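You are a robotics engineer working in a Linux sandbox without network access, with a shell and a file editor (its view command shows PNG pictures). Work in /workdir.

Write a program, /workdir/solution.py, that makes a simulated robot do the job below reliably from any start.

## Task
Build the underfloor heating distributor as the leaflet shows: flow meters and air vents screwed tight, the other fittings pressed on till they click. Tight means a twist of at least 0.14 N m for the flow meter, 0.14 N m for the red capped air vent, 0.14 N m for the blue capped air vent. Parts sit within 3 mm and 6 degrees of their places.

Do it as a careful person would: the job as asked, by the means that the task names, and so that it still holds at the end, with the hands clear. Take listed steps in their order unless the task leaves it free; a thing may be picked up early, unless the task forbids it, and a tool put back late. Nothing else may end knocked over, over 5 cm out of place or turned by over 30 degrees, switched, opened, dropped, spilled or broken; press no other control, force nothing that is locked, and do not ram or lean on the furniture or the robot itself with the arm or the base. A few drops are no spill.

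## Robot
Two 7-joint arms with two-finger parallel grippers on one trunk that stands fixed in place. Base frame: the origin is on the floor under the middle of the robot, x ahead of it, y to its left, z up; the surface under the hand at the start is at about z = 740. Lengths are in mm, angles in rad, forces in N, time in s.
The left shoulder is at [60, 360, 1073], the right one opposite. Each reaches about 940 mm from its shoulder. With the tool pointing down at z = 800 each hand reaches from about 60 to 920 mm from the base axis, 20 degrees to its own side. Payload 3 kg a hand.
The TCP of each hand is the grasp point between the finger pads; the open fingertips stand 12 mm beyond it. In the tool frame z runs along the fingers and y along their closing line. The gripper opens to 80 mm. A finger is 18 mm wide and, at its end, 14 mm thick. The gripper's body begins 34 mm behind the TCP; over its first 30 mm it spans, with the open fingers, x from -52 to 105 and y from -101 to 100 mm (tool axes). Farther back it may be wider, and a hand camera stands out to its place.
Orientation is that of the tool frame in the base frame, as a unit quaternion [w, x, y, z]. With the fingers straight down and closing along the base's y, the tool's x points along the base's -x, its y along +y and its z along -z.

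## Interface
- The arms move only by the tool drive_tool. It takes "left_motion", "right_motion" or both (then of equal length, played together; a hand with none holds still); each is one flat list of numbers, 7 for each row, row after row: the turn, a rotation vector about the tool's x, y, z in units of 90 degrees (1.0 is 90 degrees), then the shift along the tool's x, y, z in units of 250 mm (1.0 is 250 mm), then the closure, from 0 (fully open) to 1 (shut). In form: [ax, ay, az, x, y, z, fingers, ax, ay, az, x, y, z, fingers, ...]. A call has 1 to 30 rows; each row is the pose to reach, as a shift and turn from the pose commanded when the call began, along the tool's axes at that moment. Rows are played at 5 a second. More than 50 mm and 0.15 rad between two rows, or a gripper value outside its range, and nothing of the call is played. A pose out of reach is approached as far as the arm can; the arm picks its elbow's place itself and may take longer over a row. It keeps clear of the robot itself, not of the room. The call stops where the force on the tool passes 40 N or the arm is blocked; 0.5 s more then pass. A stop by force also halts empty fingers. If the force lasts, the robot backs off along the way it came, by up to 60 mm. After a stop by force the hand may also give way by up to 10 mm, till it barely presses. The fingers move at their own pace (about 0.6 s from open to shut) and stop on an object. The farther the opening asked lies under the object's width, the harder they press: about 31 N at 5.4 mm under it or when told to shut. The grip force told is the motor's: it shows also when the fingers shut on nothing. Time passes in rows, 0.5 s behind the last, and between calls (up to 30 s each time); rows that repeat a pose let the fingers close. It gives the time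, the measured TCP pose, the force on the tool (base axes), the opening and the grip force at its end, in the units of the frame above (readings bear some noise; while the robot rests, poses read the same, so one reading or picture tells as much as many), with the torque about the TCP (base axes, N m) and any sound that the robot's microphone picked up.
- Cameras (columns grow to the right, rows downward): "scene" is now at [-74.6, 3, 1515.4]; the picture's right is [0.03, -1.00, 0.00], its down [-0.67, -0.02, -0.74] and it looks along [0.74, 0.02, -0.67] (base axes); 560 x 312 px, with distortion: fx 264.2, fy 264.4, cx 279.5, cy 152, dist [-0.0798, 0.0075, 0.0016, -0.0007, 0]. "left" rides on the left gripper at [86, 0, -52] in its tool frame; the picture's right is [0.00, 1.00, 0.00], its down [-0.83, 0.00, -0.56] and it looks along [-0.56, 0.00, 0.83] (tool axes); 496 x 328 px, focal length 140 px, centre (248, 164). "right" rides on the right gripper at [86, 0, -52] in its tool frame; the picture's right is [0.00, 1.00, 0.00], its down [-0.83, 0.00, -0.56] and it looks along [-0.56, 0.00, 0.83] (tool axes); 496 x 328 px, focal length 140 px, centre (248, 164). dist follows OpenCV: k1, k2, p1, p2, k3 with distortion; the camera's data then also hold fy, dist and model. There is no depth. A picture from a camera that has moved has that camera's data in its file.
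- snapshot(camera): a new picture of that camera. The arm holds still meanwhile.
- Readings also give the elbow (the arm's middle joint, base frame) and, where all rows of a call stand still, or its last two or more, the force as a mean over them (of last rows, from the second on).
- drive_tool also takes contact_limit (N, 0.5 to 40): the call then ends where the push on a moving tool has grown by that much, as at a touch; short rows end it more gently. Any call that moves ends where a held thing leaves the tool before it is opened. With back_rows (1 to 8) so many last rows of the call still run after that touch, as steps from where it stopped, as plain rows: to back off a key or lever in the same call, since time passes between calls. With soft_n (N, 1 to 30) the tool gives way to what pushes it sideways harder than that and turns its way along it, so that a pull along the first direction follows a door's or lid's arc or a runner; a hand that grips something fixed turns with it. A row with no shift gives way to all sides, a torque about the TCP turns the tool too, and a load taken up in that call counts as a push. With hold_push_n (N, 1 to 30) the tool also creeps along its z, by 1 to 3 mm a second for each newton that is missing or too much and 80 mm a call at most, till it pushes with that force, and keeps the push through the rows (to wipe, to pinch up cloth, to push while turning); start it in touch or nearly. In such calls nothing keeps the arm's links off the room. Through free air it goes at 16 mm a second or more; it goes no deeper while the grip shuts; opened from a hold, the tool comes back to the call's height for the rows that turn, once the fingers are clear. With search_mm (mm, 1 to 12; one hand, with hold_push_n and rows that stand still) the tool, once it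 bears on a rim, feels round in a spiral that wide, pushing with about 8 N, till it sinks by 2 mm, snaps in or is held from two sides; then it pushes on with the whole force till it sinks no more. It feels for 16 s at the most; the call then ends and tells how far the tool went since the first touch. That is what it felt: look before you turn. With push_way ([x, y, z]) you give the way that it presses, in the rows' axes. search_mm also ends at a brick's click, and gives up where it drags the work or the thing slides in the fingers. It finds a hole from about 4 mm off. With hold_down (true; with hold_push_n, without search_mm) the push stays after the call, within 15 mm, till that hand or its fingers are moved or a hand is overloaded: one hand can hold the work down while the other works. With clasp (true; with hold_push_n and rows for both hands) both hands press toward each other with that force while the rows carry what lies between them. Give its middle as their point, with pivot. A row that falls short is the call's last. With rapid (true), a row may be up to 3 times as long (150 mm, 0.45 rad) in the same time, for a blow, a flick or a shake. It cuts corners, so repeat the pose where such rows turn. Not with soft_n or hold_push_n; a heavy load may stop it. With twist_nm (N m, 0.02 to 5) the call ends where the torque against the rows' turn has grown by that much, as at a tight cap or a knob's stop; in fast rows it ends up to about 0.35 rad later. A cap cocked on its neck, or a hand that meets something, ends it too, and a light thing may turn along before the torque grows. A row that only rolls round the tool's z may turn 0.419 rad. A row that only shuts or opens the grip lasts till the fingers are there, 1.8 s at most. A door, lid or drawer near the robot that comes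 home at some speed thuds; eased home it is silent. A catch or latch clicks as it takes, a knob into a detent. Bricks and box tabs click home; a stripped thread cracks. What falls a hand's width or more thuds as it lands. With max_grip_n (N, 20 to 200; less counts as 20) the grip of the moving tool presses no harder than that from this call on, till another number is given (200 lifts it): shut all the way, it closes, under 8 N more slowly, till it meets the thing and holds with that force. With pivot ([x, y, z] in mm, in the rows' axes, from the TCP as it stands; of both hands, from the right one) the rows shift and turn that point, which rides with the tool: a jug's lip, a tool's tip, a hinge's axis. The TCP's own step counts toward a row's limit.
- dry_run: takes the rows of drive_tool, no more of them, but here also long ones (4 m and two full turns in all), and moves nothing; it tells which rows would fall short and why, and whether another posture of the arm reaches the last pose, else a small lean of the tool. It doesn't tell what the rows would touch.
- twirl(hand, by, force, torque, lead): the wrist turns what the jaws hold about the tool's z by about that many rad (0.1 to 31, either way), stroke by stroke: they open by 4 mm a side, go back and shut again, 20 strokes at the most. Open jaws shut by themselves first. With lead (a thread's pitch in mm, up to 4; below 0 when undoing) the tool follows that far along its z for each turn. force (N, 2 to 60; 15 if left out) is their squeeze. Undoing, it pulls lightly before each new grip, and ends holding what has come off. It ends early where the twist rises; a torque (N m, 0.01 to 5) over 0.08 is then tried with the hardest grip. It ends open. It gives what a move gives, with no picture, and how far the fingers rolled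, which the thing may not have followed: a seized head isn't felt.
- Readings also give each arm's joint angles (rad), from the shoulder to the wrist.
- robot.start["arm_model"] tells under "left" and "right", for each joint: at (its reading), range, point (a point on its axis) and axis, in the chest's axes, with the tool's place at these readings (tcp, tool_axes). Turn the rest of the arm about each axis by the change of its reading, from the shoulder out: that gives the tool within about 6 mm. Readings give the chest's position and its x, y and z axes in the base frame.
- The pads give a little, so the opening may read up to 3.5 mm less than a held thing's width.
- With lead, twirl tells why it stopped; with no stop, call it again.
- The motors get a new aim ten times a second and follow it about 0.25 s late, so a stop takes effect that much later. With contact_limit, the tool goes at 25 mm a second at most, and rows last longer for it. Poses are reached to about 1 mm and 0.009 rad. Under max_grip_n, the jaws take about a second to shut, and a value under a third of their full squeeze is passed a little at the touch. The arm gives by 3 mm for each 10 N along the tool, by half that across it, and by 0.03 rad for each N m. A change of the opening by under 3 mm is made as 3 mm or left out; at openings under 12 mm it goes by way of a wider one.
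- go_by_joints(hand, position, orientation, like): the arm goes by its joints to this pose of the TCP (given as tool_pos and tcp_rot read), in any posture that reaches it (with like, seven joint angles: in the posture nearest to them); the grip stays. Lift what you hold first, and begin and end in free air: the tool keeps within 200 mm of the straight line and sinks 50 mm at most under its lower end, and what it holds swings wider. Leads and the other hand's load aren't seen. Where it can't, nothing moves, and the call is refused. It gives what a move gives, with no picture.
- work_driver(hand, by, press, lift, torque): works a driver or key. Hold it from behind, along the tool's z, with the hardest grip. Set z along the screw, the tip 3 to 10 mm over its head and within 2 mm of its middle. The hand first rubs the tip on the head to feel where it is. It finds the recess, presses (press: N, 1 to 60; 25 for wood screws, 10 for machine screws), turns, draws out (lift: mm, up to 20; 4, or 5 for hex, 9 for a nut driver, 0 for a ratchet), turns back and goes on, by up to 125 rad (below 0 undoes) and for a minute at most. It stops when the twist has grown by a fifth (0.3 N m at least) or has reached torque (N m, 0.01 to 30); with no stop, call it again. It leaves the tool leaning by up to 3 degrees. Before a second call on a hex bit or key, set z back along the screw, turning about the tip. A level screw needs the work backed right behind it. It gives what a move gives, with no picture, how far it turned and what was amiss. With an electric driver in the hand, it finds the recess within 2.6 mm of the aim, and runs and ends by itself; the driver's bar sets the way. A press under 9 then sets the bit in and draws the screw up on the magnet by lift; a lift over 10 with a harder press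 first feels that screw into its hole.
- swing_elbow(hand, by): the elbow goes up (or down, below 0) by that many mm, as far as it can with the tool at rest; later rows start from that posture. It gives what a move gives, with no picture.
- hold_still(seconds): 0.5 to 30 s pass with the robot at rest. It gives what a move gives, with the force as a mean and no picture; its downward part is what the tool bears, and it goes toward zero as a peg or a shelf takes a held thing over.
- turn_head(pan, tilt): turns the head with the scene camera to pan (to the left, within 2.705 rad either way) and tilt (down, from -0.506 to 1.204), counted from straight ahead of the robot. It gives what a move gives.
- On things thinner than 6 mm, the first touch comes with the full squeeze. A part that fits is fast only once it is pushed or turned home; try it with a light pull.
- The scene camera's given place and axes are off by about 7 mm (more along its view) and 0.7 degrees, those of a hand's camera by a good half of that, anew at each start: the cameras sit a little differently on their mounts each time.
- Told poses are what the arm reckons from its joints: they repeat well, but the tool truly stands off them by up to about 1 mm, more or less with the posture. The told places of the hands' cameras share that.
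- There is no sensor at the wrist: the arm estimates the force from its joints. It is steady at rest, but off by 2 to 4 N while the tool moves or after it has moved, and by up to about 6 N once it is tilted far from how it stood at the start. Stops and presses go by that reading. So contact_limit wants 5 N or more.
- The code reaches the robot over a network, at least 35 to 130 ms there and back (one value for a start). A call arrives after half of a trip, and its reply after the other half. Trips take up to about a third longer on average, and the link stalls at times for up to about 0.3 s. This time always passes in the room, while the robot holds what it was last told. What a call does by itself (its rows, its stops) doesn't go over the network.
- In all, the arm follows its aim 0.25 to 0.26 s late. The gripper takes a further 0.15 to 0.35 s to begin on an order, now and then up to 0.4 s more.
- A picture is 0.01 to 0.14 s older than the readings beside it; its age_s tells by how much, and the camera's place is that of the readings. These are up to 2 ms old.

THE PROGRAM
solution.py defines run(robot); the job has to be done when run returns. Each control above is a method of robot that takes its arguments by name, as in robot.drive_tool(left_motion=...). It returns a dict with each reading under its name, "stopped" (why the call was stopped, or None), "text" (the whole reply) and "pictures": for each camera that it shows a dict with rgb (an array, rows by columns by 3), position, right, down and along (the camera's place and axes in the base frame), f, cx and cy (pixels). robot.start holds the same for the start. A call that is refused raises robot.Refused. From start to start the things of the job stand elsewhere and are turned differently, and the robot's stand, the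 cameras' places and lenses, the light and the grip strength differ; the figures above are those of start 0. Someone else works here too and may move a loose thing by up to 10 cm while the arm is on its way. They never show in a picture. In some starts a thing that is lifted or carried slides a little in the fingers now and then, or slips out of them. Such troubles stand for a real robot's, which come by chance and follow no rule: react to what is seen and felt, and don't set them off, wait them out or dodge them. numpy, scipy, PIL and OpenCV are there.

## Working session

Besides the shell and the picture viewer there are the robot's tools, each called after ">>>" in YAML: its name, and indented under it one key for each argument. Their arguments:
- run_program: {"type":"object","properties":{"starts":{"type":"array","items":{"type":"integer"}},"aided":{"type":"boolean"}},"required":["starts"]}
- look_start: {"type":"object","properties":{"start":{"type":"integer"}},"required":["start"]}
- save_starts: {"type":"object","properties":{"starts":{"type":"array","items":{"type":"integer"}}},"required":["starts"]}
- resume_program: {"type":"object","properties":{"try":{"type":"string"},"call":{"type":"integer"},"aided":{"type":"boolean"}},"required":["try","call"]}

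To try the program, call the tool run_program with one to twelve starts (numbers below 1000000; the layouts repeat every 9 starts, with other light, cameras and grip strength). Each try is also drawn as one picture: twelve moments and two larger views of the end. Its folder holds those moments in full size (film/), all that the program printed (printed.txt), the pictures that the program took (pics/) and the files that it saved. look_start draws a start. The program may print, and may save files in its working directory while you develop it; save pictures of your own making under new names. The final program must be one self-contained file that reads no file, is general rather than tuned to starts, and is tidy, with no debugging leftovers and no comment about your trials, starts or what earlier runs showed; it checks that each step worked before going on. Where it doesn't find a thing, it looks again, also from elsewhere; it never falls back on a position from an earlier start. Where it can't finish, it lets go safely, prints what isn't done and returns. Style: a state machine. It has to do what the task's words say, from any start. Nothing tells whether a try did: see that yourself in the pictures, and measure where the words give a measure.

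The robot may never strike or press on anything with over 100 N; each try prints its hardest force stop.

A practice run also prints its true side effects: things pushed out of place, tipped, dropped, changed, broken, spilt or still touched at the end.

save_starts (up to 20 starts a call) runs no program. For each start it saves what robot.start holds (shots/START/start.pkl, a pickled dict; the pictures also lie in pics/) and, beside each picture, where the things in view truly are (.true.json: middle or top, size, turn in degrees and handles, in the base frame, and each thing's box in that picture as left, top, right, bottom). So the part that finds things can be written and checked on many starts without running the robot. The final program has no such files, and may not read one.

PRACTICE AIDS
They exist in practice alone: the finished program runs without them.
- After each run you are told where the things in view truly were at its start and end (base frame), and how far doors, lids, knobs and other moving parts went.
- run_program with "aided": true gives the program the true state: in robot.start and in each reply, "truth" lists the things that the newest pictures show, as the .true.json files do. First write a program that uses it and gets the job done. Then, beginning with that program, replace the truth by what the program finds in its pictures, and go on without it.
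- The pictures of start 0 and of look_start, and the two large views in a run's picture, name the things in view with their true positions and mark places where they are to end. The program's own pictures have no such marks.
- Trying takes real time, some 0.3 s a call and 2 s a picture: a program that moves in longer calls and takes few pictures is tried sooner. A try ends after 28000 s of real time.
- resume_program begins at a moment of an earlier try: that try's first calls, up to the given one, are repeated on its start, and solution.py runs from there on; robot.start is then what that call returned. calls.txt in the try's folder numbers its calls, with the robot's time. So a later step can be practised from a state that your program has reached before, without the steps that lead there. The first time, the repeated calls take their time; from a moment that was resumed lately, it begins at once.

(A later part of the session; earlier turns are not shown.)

```bash
cd /workdir/dev; cat debug.py build.sh pk.py lg.py t12.py; ls ../runs | tail -20
```

```text
# ======== development only
import pickle, traceback, time as _time
np.set_printoptions(precision=1, suppress=True, linewidth=200)
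class D:
    n = 0; t = 0.0; state = ''; calls = 0; log = open('log.txt', 'w'); truth = []; b = None; events = []
def L(*a):
    print('%7.1f c%d %-8s' % (D.t, D.calls, D.state), *a, file=D.log, flush=True)
def P_(p): return '%s%s' % (p.pos.round(1), tool_angles(p.rot).round(1))
def T_(t): return '%s %s tilt %.1f yaw %.1f' % (getattr(t, 'name', ''), t.pos.round(1), t.tilt, t.yaw)
def pack(w):
    f = lambda t: (t.name, t.pos, t.rot)
    return dict(table=w.table, board=w.board and f(w.board), rests=[f(t) for t in w.rests], loose=[f(t) for t in w.loose],
                missing=[f(t) for t in w.missing], slots=[(s.filled, f(s.part)) for s in w.slots])
def unpack(d):
    g = lambda t: Thing(t[0], Pose(t[1], t[2])); w = World(d['table'])
    if d['board']:
        w.board = g(d['board']); w.slots = leaflet(w.board)
        w.rests, w.loose, w.missing = ([g(t) for t in d[k]] for k in ('rests', 'loose', 'missing'))
        for s, (filled, t) in zip(w.slots, d['slots']): s.filled = filled; s.part.put(g(t))
    return w
class Stop(BaseException): pass
D.began = _time.time(); D.most_calls, D.most_time = 1400, 3600
class Spy:
    def __init__(s, r): s.r = r; s.start = r.start; s.Refused = r.Refused; D.t = r.start['time']
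    def __getattr__(s, name):
        def call(**kw):
            if D.calls > D.most_calls or _time.time() - D.began > D.most_time: raise Stop()
            D.calls += 1; x = getattr(s.r, name)(**kw); D.t = x.get('time', D.t)
            notes = [l.split('; the commanded')[0][:150] for l in x['text'].split('\n') if 'heard' in l or 'stopped' in l or 'out of reach' in l or 'short' in l]
            if name == 'drive_tool':
                h = 'left' if 'left_motion' in kw else 'right'; q = x[h + '_tcp_rot']
                L('   drive', h[0], len(kw[h + '_motion']) // 7, {k: v for k, v in kw.items() if 'motion' not in k} or '', vec(*x[h + '_tool_pos']),
                  tool_angles(Rotation.from_quat([*q[1:], q[0]]).as_matrix()), 'o', x[h + '_opening'], 'F', x[h + '_wrist_force'], 'Tz', x[h + '_ft_torque'][2],
                  [n.replace('; the commanded pose is now the measured one', '') for n in notes] or '')
                D.last = x
            elif name == 'snapshot':
                D.n += 1; h = kw['camera']; b = D.b; a = b.hands[h]; D.truth = x.get('truth', [])
                pic = dict(x['pictures'][h]); pic['rgb'] = cv2.imencode('.png', pic['rgb'])[1]
                pickle.dump(dict(picture=pic, side=h, pose=(a.pose.pos, a.pose.rot), opening=a.opening, mount=a.mount, truth=D.truth, world=pack(b.world),
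                                 part=b.move and (b.move.part.name, b.move.part.pos, b.move.part.rot)), open('%03d_%s.pk' % (D.n, D.state.lower()), 'wb'))
                near = [t for t in D.truth if b.move and b.move.part.name.split()[-1] in t['name'] and apart(t['centre'], b.move.part.middle) < 60]
                L('   look', D.n, *['%s %s z%s tilt %s yaw %s' % (t['name'][:14], t['centre'][:2], t['foot_top_z'][0], t['tilt'], t['yaw']) for t in near])
            else: L('  ', name, x['text'][:600].replace('\n', ' | '))
            return x
        return call
_settle = settle
def settle(thing, views, ways_off, *a, **k):
    fit = _settle(thing, views, ways_off, *a, **k); m = D.b and D.b.move
    if fit.points and (D.state in ('AIM', 'CHECK', 'INSERT', 'CARRY', 'FIND', 'INSPECT') or m and thing is m.part or fit.share < 0.45 and fit.points > 15 and D.state != 'SURVEY'):
        L('      fit', T_(fit.pose), 'moved', (fit.pose.pos - thing.pos).round(1), 'n', fit.points, 'share %.2f' % fit.share, len(views))
    return fit
_step = Builder.step
def step(self, state):
    D.b = self; D.state = state.name
    if state is State.PLAN:
        pickle.dump(dict(world=pack(self.world), mounts={h: a.mount for h, a in self.hands.items()}, asked={h: a.asked for h, a in self.hands.items()},
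                         side=self.hand and self.hand.side), open('plan_%04d.pk' % D.calls, 'wb'))
    t0 = _time.process_time(); nxt = _step(self, state); m = self.move
    if state is State.PLAN and nxt in (State.AIM, State.PICK):
        L('MOVE', m.side, T_(m.part), 'pick', P_(m.pick), 'place', P_(m.place), 'slot' if m.slot else 'ASIDE', 'score %.1f' % m.score)
    if state is State.INSERT and self.hand.part: L('rise %.1f' % self.rise(), 'off', (self.hand.pose.pos - self.target().pos)[:2], 'tries', len(self.tries))
    if state in (State.PRESS, State.SCREW) and self.hand.part: L('rise %.1f' % self.rise())
    if state is State.PICK and self.hand.part: L('hold', self.hand.hold.pos, 'planned', m.grip.inverse().pos)
    if nxt is State.RECOVER: L('TROUBLE')
    L('->', nxt.name, 'cpu %.1f' % (_time.process_time() - t0))
    return nxt
Builder.step = step
RESUME = None
def run(robot):
    b = Builder(Spy(robot)); D.b = b; t0 = _time.time()
    try:
        if RESUME:
            d = pickle.loads(RESUME); b.world = unpack(d['world']); b.hand = b.hands.get(d['side'])
            for h, a in b.hands.items(): a.mount = d['mounts'][h]; a.asked = d['asked'][h]
            b.run(State.PLAN)
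        else: b.run()
    except Stop:
        print('STOPPED BY CAP in', D.state)
    except Exception:
        print(traceback.format_exc()[-900:])
    print('robot %.0f s, real %.0f s, %d calls, %d pictures' % (D.t, _time.time() - t0, D.calls, D.n))
#!/bin/bash
# usage: build.sh [final] | build.sh [extra dev files...]
cd /workdir/dev
if [ "$1" = final ]; then cat src/*.py > ../solution.py; else cat src/*.py debug.py "$@" > ../solution.py; fi
python3 -m py_compile ../solution.py && wc -l ../solution.py
exec(open('/workdir/dev/load.py').read())
def unpack(d):
    g = lambda t: Thing(t[0], Pose(t[1], t[2])); w = World(d['table'])
    if d['board']:
        w.board = g(d['board']); w.slots = leaflet(w.board)
        w.rests, w.loose, w.missing = ([g(t) for t in d[k]] for k in ('rests', 'loose', 'missing'))
        for s, (filled, t) in zip(w.slots, d['slots']): s.filled = filled; s.part.put(g(t))
    return w
def pk(run,n):
    f=glob.glob('/workdir/runs/%s/%03d_*.pk'%(run,n))[0]; d=pickle.load(open(f,'rb')); p=dict(d['picture']); p['rgb']=cv2.imdecode(p['rgb'],1)
    m=d['mount']
    if not m.any():
        for g in sorted(glob.glob('/workdir/runs/%s/plan_*.pk'%run))[:1]: m=pickle.load(open(g,'rb'))['mounts'][d['side']]
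    v=View(p,m); v.tp,v.tR=d['pose']; v.opening=d['opening']; dress(v); v.world=unpack(d['world']); v.table=v.world.table; v.truth=d['truth']; v.hand=d['side']; v.name=f
    v.part=d['part'] and Thing(d['part'][0],Pose(*d['part'][1:])); return v
def T_(t): return '%s %s tilt %.1f yaw %.1f' % (getattr(t, 'name', ''), t.pos.round(1), t.tilt, t.yaw)
def around(v,p,r):
    c,d=v.project(p); s=r*v.focal/d; return np.int32([c[0]-s,c[1]-s,c[0]+s,c[1]+s])
import sys,re
# lg.py run from_line to_line [drop-regex]
L=open('/workdir/runs/%s/log.txt'%sys.argv[1]).read().split('\n'); a,b=int(sys.argv[2]),int(sys.argv[3]); drop=sys.argv[4] if len(sys.argv)>4 else 'XXXX'
prev=None; out=[]
for l in L[a-1:b]:
    if '->' in l or 'every row is in' in l or re.search(drop,l): continue
    l=re.sub(r"stopped in row (\d+) \(\w+ hand\): the ",r"@\1 ",l); l=l.replace('force on the tool changed by as much as was asked','touch').replace('torque grew by the amount asked','twist').replace("'contact_limit': ",'cl').replace("'max_grip_n': ",'g').replace("'twist_nm': ",'tw')
    l=re.sub(r' +',' ',l); l=re.sub(r'^ ?[\d.]+ ','',l); l=l.replace('[ ','[').replace(' ]',']')
    if ' fit ' in l and out and ' fit ' in out[-1] and l.split()[1] in('INSERT','CARRY') and out[-1].split()[1]==l.split()[1]: out[-1]=l[:200]; continue
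    out.append(l[:200])
print('\n'.join(out))
exec(open('load.py').read())
import itertools
def world_of(d):
    fn=d+'/world.pk'
    V=[load(f) for f in sorted(glob.glob(d+'/*_survey.pkl'))]
    w=World(np.mean([v.table for v in V]))
    if os.path.exists(fn):
        b,L=pickle.load(open(fn,'rb')); w.board=Thing('board',Pose(*b)); w.slots=leaflet(w.board); w.loose=[Thing(n,Pose(p,R)) for n,p,R in L]
        w.rests=[Thing('rest',t.at_height(w.table)) for t in w.loose if t.name in BARS]
    else:
        w.find_board(V); w.find_missing(V); assert not w.missing,[m.name for m in w.missing]
        pickle.dump(((w.board.pos,w.board.rot),[(t.name,t.pos,t.rot) for t in w.loose]),open(fn,'wb'))
    return w
class FakeHand:
    def __init__(s,side): s.side=side; s.pose=Pose(vec(450,480*SIGN[side],950),DOWN)
    def can_reach(s,p): return True
    def travel(s,*a): pass
if __name__=='__main__':
  for d in [SETS[int(a)] for a in sys.argv[1:]]:
    t0=time.time(); w=world_of(d); B=Builder.__new__(Builder); B.world=w; B.hands={s:FakeHand(s) for s in SIGN}; B.hand=None; B.slot_tries=B.all_tries=0; print(d,round(time.time()-t0,1))
    for k in range(40):
        t0=time.time()
        try: st=B.plan()
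        except Hopeless as e: print('HOPELESS',e); break
        if st is State.INSPECT: break
        m=B.move; print('%-5s %-16s %s %s -> %s %s %s sc %.1f  %.1fs'%(m.side,m.part.name,m.pick.pos.round(),tool_angles(m.pick.rot).round(),m.place.pos.round(),tool_angles(m.place.rot).round(),'' if m.slot else 'ASIDE',m.score,time.time()-t0))
        if m.slot: w.loose.remove(m.part); m.slot.filled=True; B.slot_tries=0
        else: m.part.put(m.place@m.grip.inverse())
020_start2
021_start1
022_start10
022_start3
022_start4
022_start5
022_start6
022_start7
022_start8
022_start9
023_start0
024_start10
024_start8
024_start9
025_start0
026_start0
026_start1
026_start2
026_start3
026_start4
```

```bash
cd /workdir/dev; cat load.py; cat rises.py; ls ../runs/026_start3 | head -30; python3 lg.py 026_start3 1 140
```

```text
import glob,pickle,os,sys,time
for _f in sorted(glob.glob('/workdir/dev/src/*.py')): exec(compile(open(_f).read(),_f,'exec'))
np.set_printoptions(precision=2,suppress=True,linewidth=200)
SETS=sorted(glob.glob('/workdir/runs/02[02]_start*'),key=lambda d:int(d.split('start')[1]))
def raw(f):
    r=pickle.load(open(f,'rb')); h=list(r['pictures'])[0]; return r,h
def mounts(d):
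    fn=d+'/mounts.pk'
    if not os.path.exists(fn):
        out={}
        for h in SIGN:
            fs=sorted(glob.glob(d+'/*_survey.pkl')) or sorted(glob.glob(d+'/%s*.pkl'%h[0]))
            vs=[View(r['pictures'][h],np.zeros(6)) for r,g in map(raw,fs) if g==h]
            t=time.time(); out[h]=calibrate(vs,740.); print(d[-12:],h,out[h][0],round(out[h][1],2),getattr(calibrate,'info',0),round(time.time()-t,1))
        pickle.dump(out,open(fn,'wb'))
    return pickle.load(open(fn,'rb'))
def load(f):
    r,h=raw(f); m=mounts(os.path.dirname(f))[h]; v=View(r['pictures'][h],m[0]); v.table=m[1]; v.hand=h; v.truth=r.get('truth',[]); v.name=f
    st=r['state']; q=st[h+'_tcp_rot']; v.tp=vec(*st[h+'_tool_pos']); v.tR=Rotation.from_quat([*q[1:],q[0]]).as_matrix(); v.opening=st[h+'_opening']
    if 'dress' in globals(): dress(v)
    return v
def short(n):
    for k,s in (('clamp','clamp'),('flow','flow meter'),('actuator','actuator')):
        if k in n: return s
    for k,s in (('bar','bar'),('vent','vent'),('thermo','thermometer'),('wheel','wheel')):
        if k in n: return n.split()[0]+' '+s
def true_things(v,z=None):
    out=[]
    for t in v.truth:
        n=short(t['name'])
        if n is None or t['tilt']>3: continue
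        R=turn('z',t['yaw']+90); p=vec(*t['centre'][:2],t['foot_top_z'][0])
        if 'bar' in n: p=p+vec(0,0,18)-R@vec(0,22.5,0)
        out.append(Thing(n,Pose(p+(v.table-740)*UP,R)))
    return out
def dress(v):
    v.fingers=[Thing('finger',Pose(v.tp+s*v.opening/2*v.tR[:,1],v.tR@np.diag([s,s,1.]))) for s in (1,-1)]
def draw(v,things,box=None,s=4,others=(),size=None):
    im=np.ascontiguousarray(v.rgb[...,::-1]); im=(255*(im/255.)**.8).astype(np.uint8)
    if box is None:
        c=np.vstack([v.project(t.place(t.shape.corners))[0] for t in things]); box=np.r_[np.maximum(c.min(0)-8,0),np.minimum(c.max(0)+8,[495,327])].astype(int)
    x0,y0,x1,y1=box
    if size: s=size/max(x1-x0,y1-y0,1)
    M=np.float32([[-s,0,s*x1],[0,-s,s*y1]]); out=cv2.warpAffine(im,M,(size,size) if size else (int(s*(x1-x0)),int(s*(y1-y0))),flags=cv2.INTER_CUBIC)
    for t in things:
        P,px,w,i,o=outline(t,v,[u for u in others if u is not t and not (u.name==t.name and apart(u.pos,t.pos)<12)])
        if not len(P): continue
        d=edge_offsets(v,px,w,i,o,2.5)
        for p,n,e in zip(px,w,d):
            cv2.circle(out,tuple(np.int32(M@np.r_[p,1])),1,(0,255,0) if np.isfinite(e) else (255,0,255),-1)
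            if np.isfinite(e): cv2.line(out,tuple(np.int32(M@np.r_[p,1])),tuple(np.int32(M@np.r_[p+e*n,1])),(0,255,255))
    return out
def montage(ims,cols,fn='/workdir/v/a.png'):
    H=max(i.shape[0] for i in ims);W=max(i.shape[1] for i in ims); o=np.zeros((-(-len(ims)//cols)*H,cols*W,3),np.uint8)
    for k,i in enumerate(ims): o[k//cols*H:k//cols*H+i.shape[0],k%cols*W:k%cols*W+i.shape[1]]=i
    cv2.imwrite(fn,o)
import re,sys,glob,numpy as np,collections
S=collections.defaultdict(list)
for f in sorted(sum((glob.glob('/workdir/runs/%s*/log.txt'%a) for a in sys.argv[1:]),[])):
    name=None
    for l in open(f):
        m=re.search(r'MOVE (\w+) (.*?) \[.*pick \[(.*?)\].*place \[(.*?)\].*slot',l)
        if m: name=m.group(2).split()[-1]; dz=float(m.group(4).split()[2])-float(m.group(3).split()[2]); first=True; continue
        if 'ASIDE' in l: name=None
        if not name: continue
        m=re.search(r"PICK .*max_grip_n.*?\[(.*?)\]",l)
        if m: zg=float(m.group(1).split()[2])
        m=re.search(r"INSERT .*contact_limit.*?\[(.*?)\]",l)
        if m: zt=float(m.group(1).split()[2])
        m=re.search(r"INSERT +rise (\S+)",l)
        if m and first: S[name].append((round(zt-zg-dz,1),float(m.group(1)))); first=False
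for k,v in S.items(): print(k,sorted(v))
001_survey.pk
002_survey.pk
003_survey.pk
004_survey.pk
005_survey.pk
006_survey.pk
007_survey.pk
008_survey.pk
009_survey.pk
010_survey.pk
011_survey.pk
012_survey.pk
013_survey.pk
014_survey.pk
015_survey.pk
016_survey.pk
017_survey.pk
018_survey.pk
019_survey.pk
020_survey.pk
021_pick.pk
022_pick.pk
023_lay.pk
024_pick.pk
025_pick.pk
026_lay.pk
027_pick.pk
028_pick.pk
029_lay.pk
030_pick.pk
c1 SURVEY drive r 14 [450.1 -480.1 949.9] [0. -0. 0.1] o 80.0 F [-2.6, -1.0, 0.2] Tz 0.13 
c2 SURVEY drive l 18 [560.2 259.5 899.6] [0. -0. 0.] o 80.0 F [0.3, 1.8, 0.7] Tz 0.04 
c3 SURVEY look 1
c4 SURVEY drive l 9 [759.8 130.3 930.9] [-0.2 10. 0.] o 80.0 F [0.6, 0.4, -0.5] Tz -0.17 
c5 SURVEY look 2
c6 SURVEY drive l 10 [758.6 400.4 919.] [0.3 10. -0.] o 80.0 F [0.3, 0.9, -0.2] Tz -0.07 
c7 SURVEY look 3
c8 SURVEY drive l 14 [720.5 329.6 900.] [70. 0.1 -0.3] o 80.0 F [0.3, 1.2, -0.9] Tz 0.0 
c9 SURVEY look 4
c10 SURVEY drive l 25 [719.4 260.3 900.4] [-80.3 -0.3 -0.2] o 80.0 F [0.1, 1.3, -0.1] Tz 0.03 
c11 SURVEY look 5
c12 SURVEY drive l 8 [560.3 199.2 879.6] [-69.8 -19.6 0.3] o 80.0 F [-1.3, 1.7, -1.3] Tz -0.01 
c13 SURVEY look 6
c14 SURVEY drive l 13 [519.7 180. 860.9] [0.5 -25.3 0.5] o 80.0 F [-0.3, 1.7, -0.7] Tz 0.2 
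c15 SURVEY look 7
c16 SURVEY drive l 9 [520.7 280. 869.7] [-0.4 -0.2 24.7] o 80.0 F [-0.8, 1.6, -1.4] Tz -0.19 
c17 SURVEY look 8
c18 SURVEY drive l 11 [520.5 159.6 869.6] [0.4 0.1 -25.] o 80.0 F [-0.4, 1.5, 0.5] Tz -0.02 
c19 SURVEY look 9
c20 SURVEY drive l 13 [560. 220.4 860.6] [59.9 15. -0.2] o 80.0 F [0.7, 0.7, 0.3] Tz -0.16 
c21 SURVEY look 10
c22 SURVEY drive l 13 [450.1 479.8 949.7] [0.1 -0. -0.1] o 80.0 F [-1.0, 1.2, 0.0] Tz -0.03 
c23 SURVEY drive r 11 [559.5 -260.7 899.1] [0. -0. 0.] o 80.0 F [-0.3, -1.9, -0.2] Tz -0.07 
c24 SURVEY look 11
c25 SURVEY drive r 10 [760.9 -129.1 930.2] [0. 10. 0.] o 80.0 F [-3.3, 0.2, -1.1] Tz 0.0 
c26 SURVEY look 12
c27 SURVEY drive r 10 [759.6 -400.4 920.2] [0. 10. 0.] o 80.0 F [-2.6, -1.1, 0.1] Tz -0.03 
c28 SURVEY look 13
c29 SURVEY drive r 14 [720.6 -330.1 900.4] [-70. 0.1 0.2] o 80.0 F [-1.3, -1.8, -1.3] Tz 0.08 
c30 SURVEY look 14
c31 SURVEY drive r 25 [719.7 -259.7 899.4] [80.3 -0.3 0.2] o 80.0 F [-0.9, -1.7, -0.5] Tz -0.04 
c32 SURVEY look 15
c33 SURVEY drive r 8 [559.6 -199. 880.3] [70. -19.8 0.1] o 80.0 F [-1.9, -2.1, 0.6] Tz 0.02 
c34 SURVEY look 16
c35 SURVEY drive r 14 [520.8 -180. 860.1] [-0.2 -25.1 -0.2] o 80.0 F [-2.3, 0.2, -0.7] Tz -0.13 
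c36 SURVEY look 17
c37 SURVEY drive r 9 [519. -279.9 870.] [-0.3 0.4 -25.] o 80.0 F [-3.6, -2.8, 0.3] Tz 0.01 
c38 SURVEY look 18
c39 SURVEY drive r 11 [520.3 -159.8 870.1] [-0.1 -0.1 25.1] o 80.0 F [-1.4, -1.1, 0.4] Tz -0.16 
c40 SURVEY look 19
c41 SURVEY drive r 13 [559.9 -220. 860.6] [-60. 15.1 -0.2] o 80.0 F [-4.2, -0.7, 0.9] Tz 0.2 
c42 SURVEY look 20
c43 PLAN MOVE right actuator [832.6 -207.1 739.7] tilt 0.0 yaw -143.0 pick [831.9 -207.6 775.1][37. 15. 0.] place [582. -135.7 775.1][30. 15. 0.] ASIDE score 9.4
c44 PICK drive r 18 [831.5 -206.7 824.] [37.4 15. 0.1] o 53.1 F [-0.9, -1.5, -1.2] Tz -0.09 
c45 PICK look 21 valve actuator [833.0, -206.0] z740.0 tilt 0 yaw -116.0
c45 PICK fit actuator [832.9 -207.1 739.7] tilt 0.0 yaw -143.0 moved [0.2 0. 0.] n 95 share 0.95 1
c46 PICK drive r 7 {cl8.0} [832.8 -207.2 776.] [36.9 15.1 0.1] o 53.1 F [-0.5, -2.3, 0.6] Tz 0.1 
c47 PICK look 22 valve actuator [833.0, -206.0] z740.0 tilt 0 yaw -116.0
c47 PICK fit actuator [832.2 -207.6 739.7] tilt 0.0 yaw -143.0 moved [-0.6 -0.6 0.] n 83 share 0.81 1
c47 PICK fit actuator [833. -207. 739.3] tilt 0.0 yaw -143.0 moved [0.1 0. -0.4] n 179 share 0.91 2
c48 PICK drive r 2 {g200} [832.7 -207.1 775.3] [36.9 14.9 0.1] o 38.1 F [-1.4, -1.3, -0.4] Tz 0.05 
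c48 PICK hold [9. -0. 34.9] planned [8.3 -0. 34.4]
c49 CARRY drive r 16 [582.7 -135.7 785.9] [30.1 14.9 -0.2] o 38.1 F [-0.6, 1.0, -2.0] Tz 0.04 
c50 LAY drive r 8 {cl8.0} [581.7 -135.6 775.2] [30. 15.1 0.2] o 38.1 F [-3.1, -3.4, 3.3] Tz 0.09 
c51 LAY drive r 2 [581.7 -135.7 775.2] [30. 15.1 0.2] o 53.1 F [-1.7, -3.4, -1.0] Tz 0.11 
c52 LAY drive r 5 [581.4 -135.6 823.8] [29.9 15.1 0.3] o 53.1 F [-2.5, -1.5, -1.9] Tz -0.07 
c53 LAY look 23 valve actuator [583.0, -135.0] z740.0 tilt 0 yaw -123.0
c53 LAY fit actuator [582.1 -136. 739.7] tilt 0.0 yaw -149.9 moved [0.1 -0.7 0.] n 95 share 0.94 1
c54 PLAN MOVE right actuator [823.2 -140.8 739.7] tilt 0.0 yaw 171.0 pick [822.3 -140.9 775.1][6. 15. 0.] place [581.8 -45.3 775.1][0. 15. 0.] ASIDE score 9.4
c55 PICK drive r 9 [822. -141.2 825.8] [5.9 15.2 0.] o 53.1 F [-2.6, -1.7, -0.3] Tz 0.07 
c56 PICK look 24 valve actuator [824.0, -140.0] z740.0 tilt 0 yaw -105.0
c56 PICK fit actuator [823.5 -140. 739.7] tilt 0.0 yaw 171.0 moved [0.3 0.8 0.] n 98 share 0.96 1
c57 PICK drive r 7 {cl8.0} [822.7 -139.8 775.6] [5.9 14.8 -0.1] o 53.1 F [-2.5, -1.9, -1.6] Tz -0.06 
c58 PICK look 25 valve actuator [824.0, -140.0] z740.0 tilt 0 yaw -105.0
c58 PICK fit actuator [823.3 -140.2 739.7] tilt 0.0 yaw 171.0 moved [-0.2 -0.2 0.] n 84 share 0.77 1
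c58 PICK fit actuator [823.4 -140.1 739.7] tilt 0.0 yaw 171.0 moved [-0.1 -0.1 -0.] n 182 share 0.87 2
c59 PICK drive r 2 {g200} [822.7 -139.8 775.7] [5.9 14.8 -0.1] o 38.4 F [-2.5, -2.1, -1.7] Tz -0.06 
c59 PICK hold [8.6 -0. 35.] planned [8.3 -0. 34.4]
c60 CARRY drive r 16 [581.4 -46.4 785.3] [0.2 15.1 0.1] o 38.4 F [-1.1, -2.6, -1.4] Tz 0.11 
c61 LAY drive r 8 {cl8.0} [582.7 -45. 775.8] [0.2 15.1 0.1] o 38.4 F [-1.2, -1.6, 1.7] Tz 0.01 
c62 LAY drive r 2 [582.6 -44.9 775.7] [0.2 15.1 0.1] o 53.4 F [-2.5, -0.7, -2.5] Tz -0.06 
c63 LAY drive r 5 [582.1 -45.3 823.1] [0.2 15.1 0.1] o 53.4 F [-2.6, -1.4, -1.9] Tz -0.12 
c64 LAY look 26 valve actuator [584.0, -45.0] z740.0 tilt 0 yaw -111.0
c64 LAY fit actuator [583.5 -45.6 739.7] tilt 0.0 yaw 165.2 moved [-0.1 -0.7 0.] n 98 share 0.95 1
c65 PLAN drive r 16 [447. -478.7 951.6] [-0.3 0. -0.1] o 80.0 F [-2.8, -3.0, -1.4] Tz 0.06 
c66 PLAN MOVE left red vent [821.4 215.2 739.7] tilt 0.0 yaw 0.9 pick [821.2 216. 774.1][-74.1 15. -0.] place [582. 165.5 774.1][-60. 15. -0.] ASIDE score 6.9
c67 PICK drive l 20 [820.6 215.8 823.2] [-74.1 14.6 -0.3] o 42.9 F [-0.9, 0.6, 0.3] Tz 0.07 
c68 PICK look 27 red capped air [822.0, 215.0] z740.0 tilt 0 yaw -112.0
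c68 PICK fit red vent [821.6 215.4 739.7] tilt 0.0 yaw 0.9 moved [0.2 0.2 0.] n 85 share 0.88 1
c69 PICK drive l 7 {cl8.0} [821.5 215.9 774.7] [-74.3 15.3 0.2] o 42.9 F [-1.3, 0.6, 1.0] Tz -0.03 
c70 PICK look 28 red capped air [822.0, 215.0] z740.0 tilt 0 yaw -112.0
c70 PICK fit red vent [821.5 215.7 739.7] tilt 0.0 yaw 0.9 moved [-0.2 0.3 0.] n 88 share 0.67 1
c70 PICK fit red vent [822. 214.1 738.5] tilt 0.0 yaw 0.9 moved [0.4 -1.3 -1.2] n 173 share 0.82 2
c71 PICK drive l 2 {g200} [821.5 215.9 774.8] [-74.3 15.3 0.2] o 27.8 F [-0.9, 0.2, 0.7] Tz 0.02 
c71 PICK hold [7.7 -0. 35.5] planned [8. 0. 33.4]
c72 CARRY drive l 17 [582.3 165.1 786.1] [-59.8 15. -0.] o 27.8 F [-0.5, 0.5, -0.6] Tz 0.0 
c73 LAY drive l 8 {cl8.0} [582.2 165.5 774.8] [-59.8 15. -0.] o 27.8 F [0.2, 1.8, 1.6] Tz -0.06 ['@8 touch']
c74 LAY drive l 2 [582.2 165.5 774.8] [-59.8 15. -0.] o 42.9 F [0.3, 1.6, 1.9] Tz -0.05 
c75 LAY drive l 5 [581.4 164.9 825.5] [-59.8 15. -0.] o 42.9 F [-0.7, 1.3, -2.2] Tz 0.06 
c76 LAY look 29 red capped air [583.0, 165.0] z740.0 tilt 0 yaw -98.0
c76 LAY fit red vent [582.4 164.9 739.7] tilt 0.0 yaw 15.2 moved [-0.7 0.9 0.] n 84 share 0.82 1
c77 PLAN MOVE left flow meter [778.4 283.7 739.7] tilt 0.0 yaw 111.1 pick [778.4 283.7 781.2][-38.9 -0. 0.] place [582.4 254.7 781.2][-45. -0. 0.] ASIDE score 9.9
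c78 PICK drive l 9 [778.9 283.6 827.8] [-39.3 0. -0.1] o 28.8 F [-0.5, 0.6, -0.1] Tz -0.01 
c79 PICK look 30 flow meter [779.0, 284.0] z740.0 tilt 0 yaw -128.0
c79 PICK fit flow meter [779. 283. 739.7] tilt 0.0 yaw 111.1 moved [0.6 -0.7 0.] n 121 share 0.80 1
c80 PICK drive l 7 {cl8.0} [779.4 282.8 781.7] [-38.8 -0.2 0.2] o 28.8 F [-1.1, 1.3, 1.1] Tz -0.13 
c81 PICK look 31 flow meter [779.0, 284.0] z740.0 tilt 0 yaw -128.0
c81 PICK fit flow meter [779.1 283.1 739.7] tilt 0.0 yaw 111.1 moved [0.1 0.1 0.] n 123 share 0.80 1
c81 PICK fit flow meter [779. 283.1 739.7] tilt 0.0 yaw 111.1 moved [0. 0.1 -0.] n 244 share 0.80 2
c82 PICK drive l 2 {g200} [779.3 282.8 781.5] [-38.8 -0.2 0.2] o 14.4 F [-0.9, 1.5, 1.6] Tz -0.15 
c82 PICK hold [0.2 0. 41.8] planned [0. 0. 41.5]
c83 CARRY drive l 11 [582.5 254.6 791.4] [-44.8 0.1 -0.2] o 14.4 F [2.2, 0.5, -1.8] Tz 0.02 
c84 LAY drive l 8 {cl8.0} [582.5 254.9 781.2] [-45.3 -0.3 0.1] o 14.4 F [-1.8, 0.8, 1.5] Tz 0.02 ['@8 touch']
c85 LAY drive l 2 [582.5 254.9 781.2] [-45.3 -0.3 0.1] o 28.5 F [-1.7, 0.8, 1.6] Tz 0.02 
c86 LAY drive l 5 [582.4 254.6 827.5] [-45.2 -0.2 0.2] o 28.5 F [-0.3, 1.7, -0.7] Tz 0.0 
c87 LAY look 32 flow meter [582.0, 255.0] z740.0 tilt 0 yaw -135.0
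c87 LAY fit flow meter [581.8 255.2 739.7] tilt 0.0 yaw 104.7 moved [-0.4 -0.1 0.] n 121 share 0.74 1
c88 PLAN drive l 11 [449.5 480. 949.2] [-0.1 0.2 -0.1] o 79.7 F [0.2, 0.4, -1.7] Tz 0.07 
c89 PLAN MOVE right blue bar [930. -190.1 765.7] tilt 0.0 yaw 0.0 pick [925.1 -166.4 784.3][-76.6 -17.6 38.1] place [709.6 98.6 799.][-89.9 -22. -0.] slot score -13.5
c90 AIM drive r 24 [663.8 98.5 825.3] [-89.9 -21.8 0.] o 60.2 F [-1.0, -1.7, 0.8] Tz 0.09 
c91 AIM look 33 blue banded ma [930.0, -166.0] z748.0 tilt 0 yaw -90.0
c92 AIM drive r 5 [710. 98.8 826.2] [-89.9 -21.8 0.] o 60.2 F [-2.5, 0.2, -2.4] Tz -0.04 
c93 AIM look 34 blue banded ma [930.0, -166.0] z748.0 tilt 0 yaw -90.0
c93 AIM fit board [757.5 74.7 739.6] tilt 0.0 yaw 0.1 moved [-0.1 -0.2 -0.1] n 483 share 0.66 2
c94 PICK drive r 13 [884.7 -178.3 847.8] [-84.3 -8.5 36.1] o 63.0 F [-0.7, 0.1, -0.9] Tz -0.08 
c95 PICK look 35 blue banded ma [930.0, -166.0] z748.0 tilt 0 yaw -90.0
```

View /workdir/start0/pics/000_scene.png

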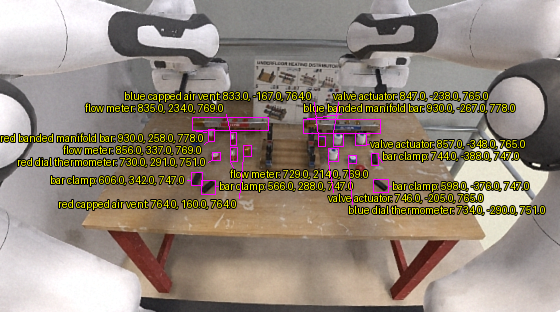

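```bash
cd /workdir/dev; grep -n "MOVE\|TROUBLE" ../runs/026_start3/log.txt | cut -c1-170; cat ../runs/026_start3/printed.txt
```

```text
45:   73.9 c43 PLAN     MOVE right actuator [ 832.6 -207.1  739.7] tilt 0.0 yaw -143.0 pick [ 831.9 -207.6  775.1][37. 15.  0.] place [ 582.  -135.7  775.1][30. 15.  0.] 
66:  104.4 c54 PLAN     MOVE right actuator [ 823.2 -140.8  739.7] tilt 0.0 yaw 171.0 pick [ 822.3 -140.9  775.1][ 6. 15.  0.] place [581.8 -45.3 775.1][ 0. 15.  0.] ASID
88:  126.6 c66 PLAN     MOVE left red vent [821.4 215.2 739.7] tilt 0.0 yaw 0.9 pick [821.2 216.  774.1][-74.1  15.   -0. ] place [582.  165.5 774.1][-60.  15.  -0.] ASID
109:  145.7 c77 PLAN     MOVE left flow meter [778.4 283.7 739.7] tilt 0.0 yaw 111.1 pick [778.4 283.7 781.2][-38.9  -0.    0. ] place [582.4 254.7 781.2][-45.  -0.   0.]
131:  165.9 c89 PLAN     MOVE right blue bar [ 930.  -190.1  765.7] tilt 0.0 yaw 0.0 pick [ 925.1 -166.4  784.3][-76.6 -17.6  38.1] place [709.6  98.6 799. ][-89.9 -22.  
172:  207.5 c109 PLAN     MOVE left red bar [929.4 334.7 765.7] tilt 0.0 yaw 0.2 pick [924.7 360.7 784.7][ 82.5 -14.1 -28.9] place [805.5 100.9 827.1][ 90.1 -16.    0. ] 
211:  240.2 c127 PLAN     MOVE left clamp [618.7 509.5 739.7] tilt 0.0 yaw 141.6 pick [618.4 509.7 758.2][-38.4   5.    0. ] place [805.2 163.  858.2][ 0.1  5.  -0. ] slo
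245:  274.1 c144 PLAN     MOVE right clamp [ 586.2 -233.   739.7] tilt 0.0 yaw 159.0 pick [ 586.5 -233.1  756.7][-21.  -5.   0.] place [710.  -13.1 828.7][ 0.1 -5.   0. ]
278:  302.1 c160 PLAN     MOVE right clamp [ 670.2 -271.3  739.7] tilt 0.0 yaw 153.3 pick [ 671.  -271.8  758.1][153.3  15.    0. ] place [804.8 -13.  858.1][ 0.1 15.   0
312:  338.3 c177 PLAN     MOVE left clamp [601.7 346.1 739.7] tilt 0.0 yaw 174.6 pick [603.4 346.  757.7][ -5.4 -30.    0. ] place [543.8 343.8 757.7][-30. -30.   0.] ASI
333:  354.8 c188 PLAN     MOVE left clamp [543.  344.3 739.7] tilt 0.0 yaw 150.2 pick [543.  344.3 756.7][-29.8  -0.    0. ] place [709.5 162.9 828.7][ 0.1 -0.   0. ] slo
366:  380.6 c204 PLAN     MOVE left flow meter [582.2 254.8 739.7] tilt 0.0 yaw 104.7 pick [581.1 255.1 781. ][-15.3  20.   -0. ] place [804.4  75.  881. ][-14.9  20.   -
432:  515.6 c253 PLAN     MOVE left flow meter [858.8 425.  739.7] tilt 0.0 yaw -168.0 pick [857.7 425.4 786. ][-18.  20.  -0.] place [804.5  27.  886. ][-14.9  20.   -0.
498:  648.9 c302 PLAN     MOVE left flow meter [856.4 493.8 739.7] tilt 0.0 yaw -158.4 pick [855.3 494.  781. ][-8.4 20.   0. ] place [804.7 123.5 881. ][-44.9  20.    0.
564:  780.6 c351 PLAN     MOVE left actuator [582.9 -45.9 739.7] tilt 0.0 yaw 165.2 pick [582.9 -45.9 775.2][ 0.2 -0.   0. ] place [709.6  75.2 847.2][ 0.1 -0.   0. ] slo
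598:  810.5 c368 PLAN     MOVE right actuator [ 581.6 -135.1  739.7] tilt 0.0 yaw -149.9 pick [ 581.6 -135.1  775.2][60.1 -0.   0. ] place [709.6  27.2 847.2][60.1 -0.   
631:  839.1 c384 PLAN     MOVE right actuator [ 763.2 -112.9  739.7] tilt 0.0 yaw 169.7 pick [ 763.1 -113.8  780.1][79.7 15.   0. ] place [708.9 122.5 852.1][45.1 15.  -0
664:  866.4 c400 PLAN     MOVE right blue vent [ 692.2 -182.8  739.7] tilt 0.0 yaw 142.9 pick [ 692.2 -182.8  774.2][22.9 -0.   0. ] place [709.7 -54.8 846.2][30.1 -0.   
756:  927.2 c442 INSERT   TROUBLE
766:  935.0 c448 PLAN     MOVE right blue vent [ 689.  -183.7  739.7] tilt 0.0 yaw 142.7 pick [ 689.  -183.7  774.2][22.7 -0.   0. ] place [709.7 -54.8 846.2][30.1 -0.   
858:  994.7 c490 INSERT   TROUBLE
868: 1002.6 c496 PLAN     MOVE right blue vent [ 687.3 -183.6  739.7] tilt 0.0 yaw 143.1 pick [ 687.3 -183.6  774.2][23.1 -0.   0. ] place [709.7 -54.8 846.2][30.1 -0.   
954: 1140.9 c552 PLAN     MOVE right red vent [582.6 164.7 739.7] tilt 0.0 yaw 15.2 pick [582.1 164.5 774.2][15.2 10.  -0. ] place [805.1 -55.5 874.2][15.1 10.  -0. ] slo
1042: 1289.5 c610 PLAN     MOVE left red thermometer [699.  392.7 739.7] tilt 0.0 yaw 1.6 pick [699.  392.7 758.2][-43.4  -0.    0. ] place [805.4 201.2 858.2][-74.9  -0.
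1076: 1321.2 c627 PLAN     MOVE right blue thermometer [ 757.4 -223.9  739.7] tilt 0.0 yaw -86.0 pick [ 756.5 -225.   761.9][49. 25.  0.] place [708.7 200.4 833.9][60.1 2
1109: 1354.0 c643 PLAN     MOVE right red wheel [ 799.4 -302.6  739.7] tilt 0.0 yaw -124.7 pick [ 799.4 -302.6  758.2][25.3 -0.   0. ] place [ 582.8 -165.3  758.2][30. -0
1131: 1376.4 c655 PLAN     MOVE left red wheel [ 583.7 -165.7  739.7] tilt 0.0 yaw -120.1 pick [ 583.7 -165.7  758.2][-45.1  -0.    0. ] place [805.4 247.2 858.2][-44.9  
1308: 1434.8 c704 INSERT   TROUBLE
1318: 1445.8 c710 PLAN     MOVE left red wheel [ 584.2 -165.4  739.7] tilt 0.0 yaw -120.0 pick [ 584.2 -165.4  758.2][-45.  -0.  -0.] place [805.4 247.2 858.2][-44.9  -0.
1507: 1505.7 c762 INSERT   TROUBLE
1517: 1516.6 c768 PLAN     MOVE left red wheel [ 582.8 -164.2  739.7] tilt 0.0 yaw -120.0 pick [ 582.8 -164.2  758.2][-45.  -0.  -0.] place [805.4 247.2 858.2][-44.9  -0.
1635: 1569.6 c806 PLAN     MOVE left blue wheel [802.1 415.3 739.7] tilt 0.0 yaw -59.7 pick [802.1 415.3 758.2][-44.7  -0.    0. ] place [709.4 247.7 830.2][-44.9  -0.   
INSERT: the blue vent does not go into its place
INSERT: the blue vent does not go into its place
INSERT: the red wheel does not go into its place
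INSERT: the red wheel does not go into its place
The distributor is built.
robot 1615 s, real 1420 s, 840 calls, 194 pictures
```

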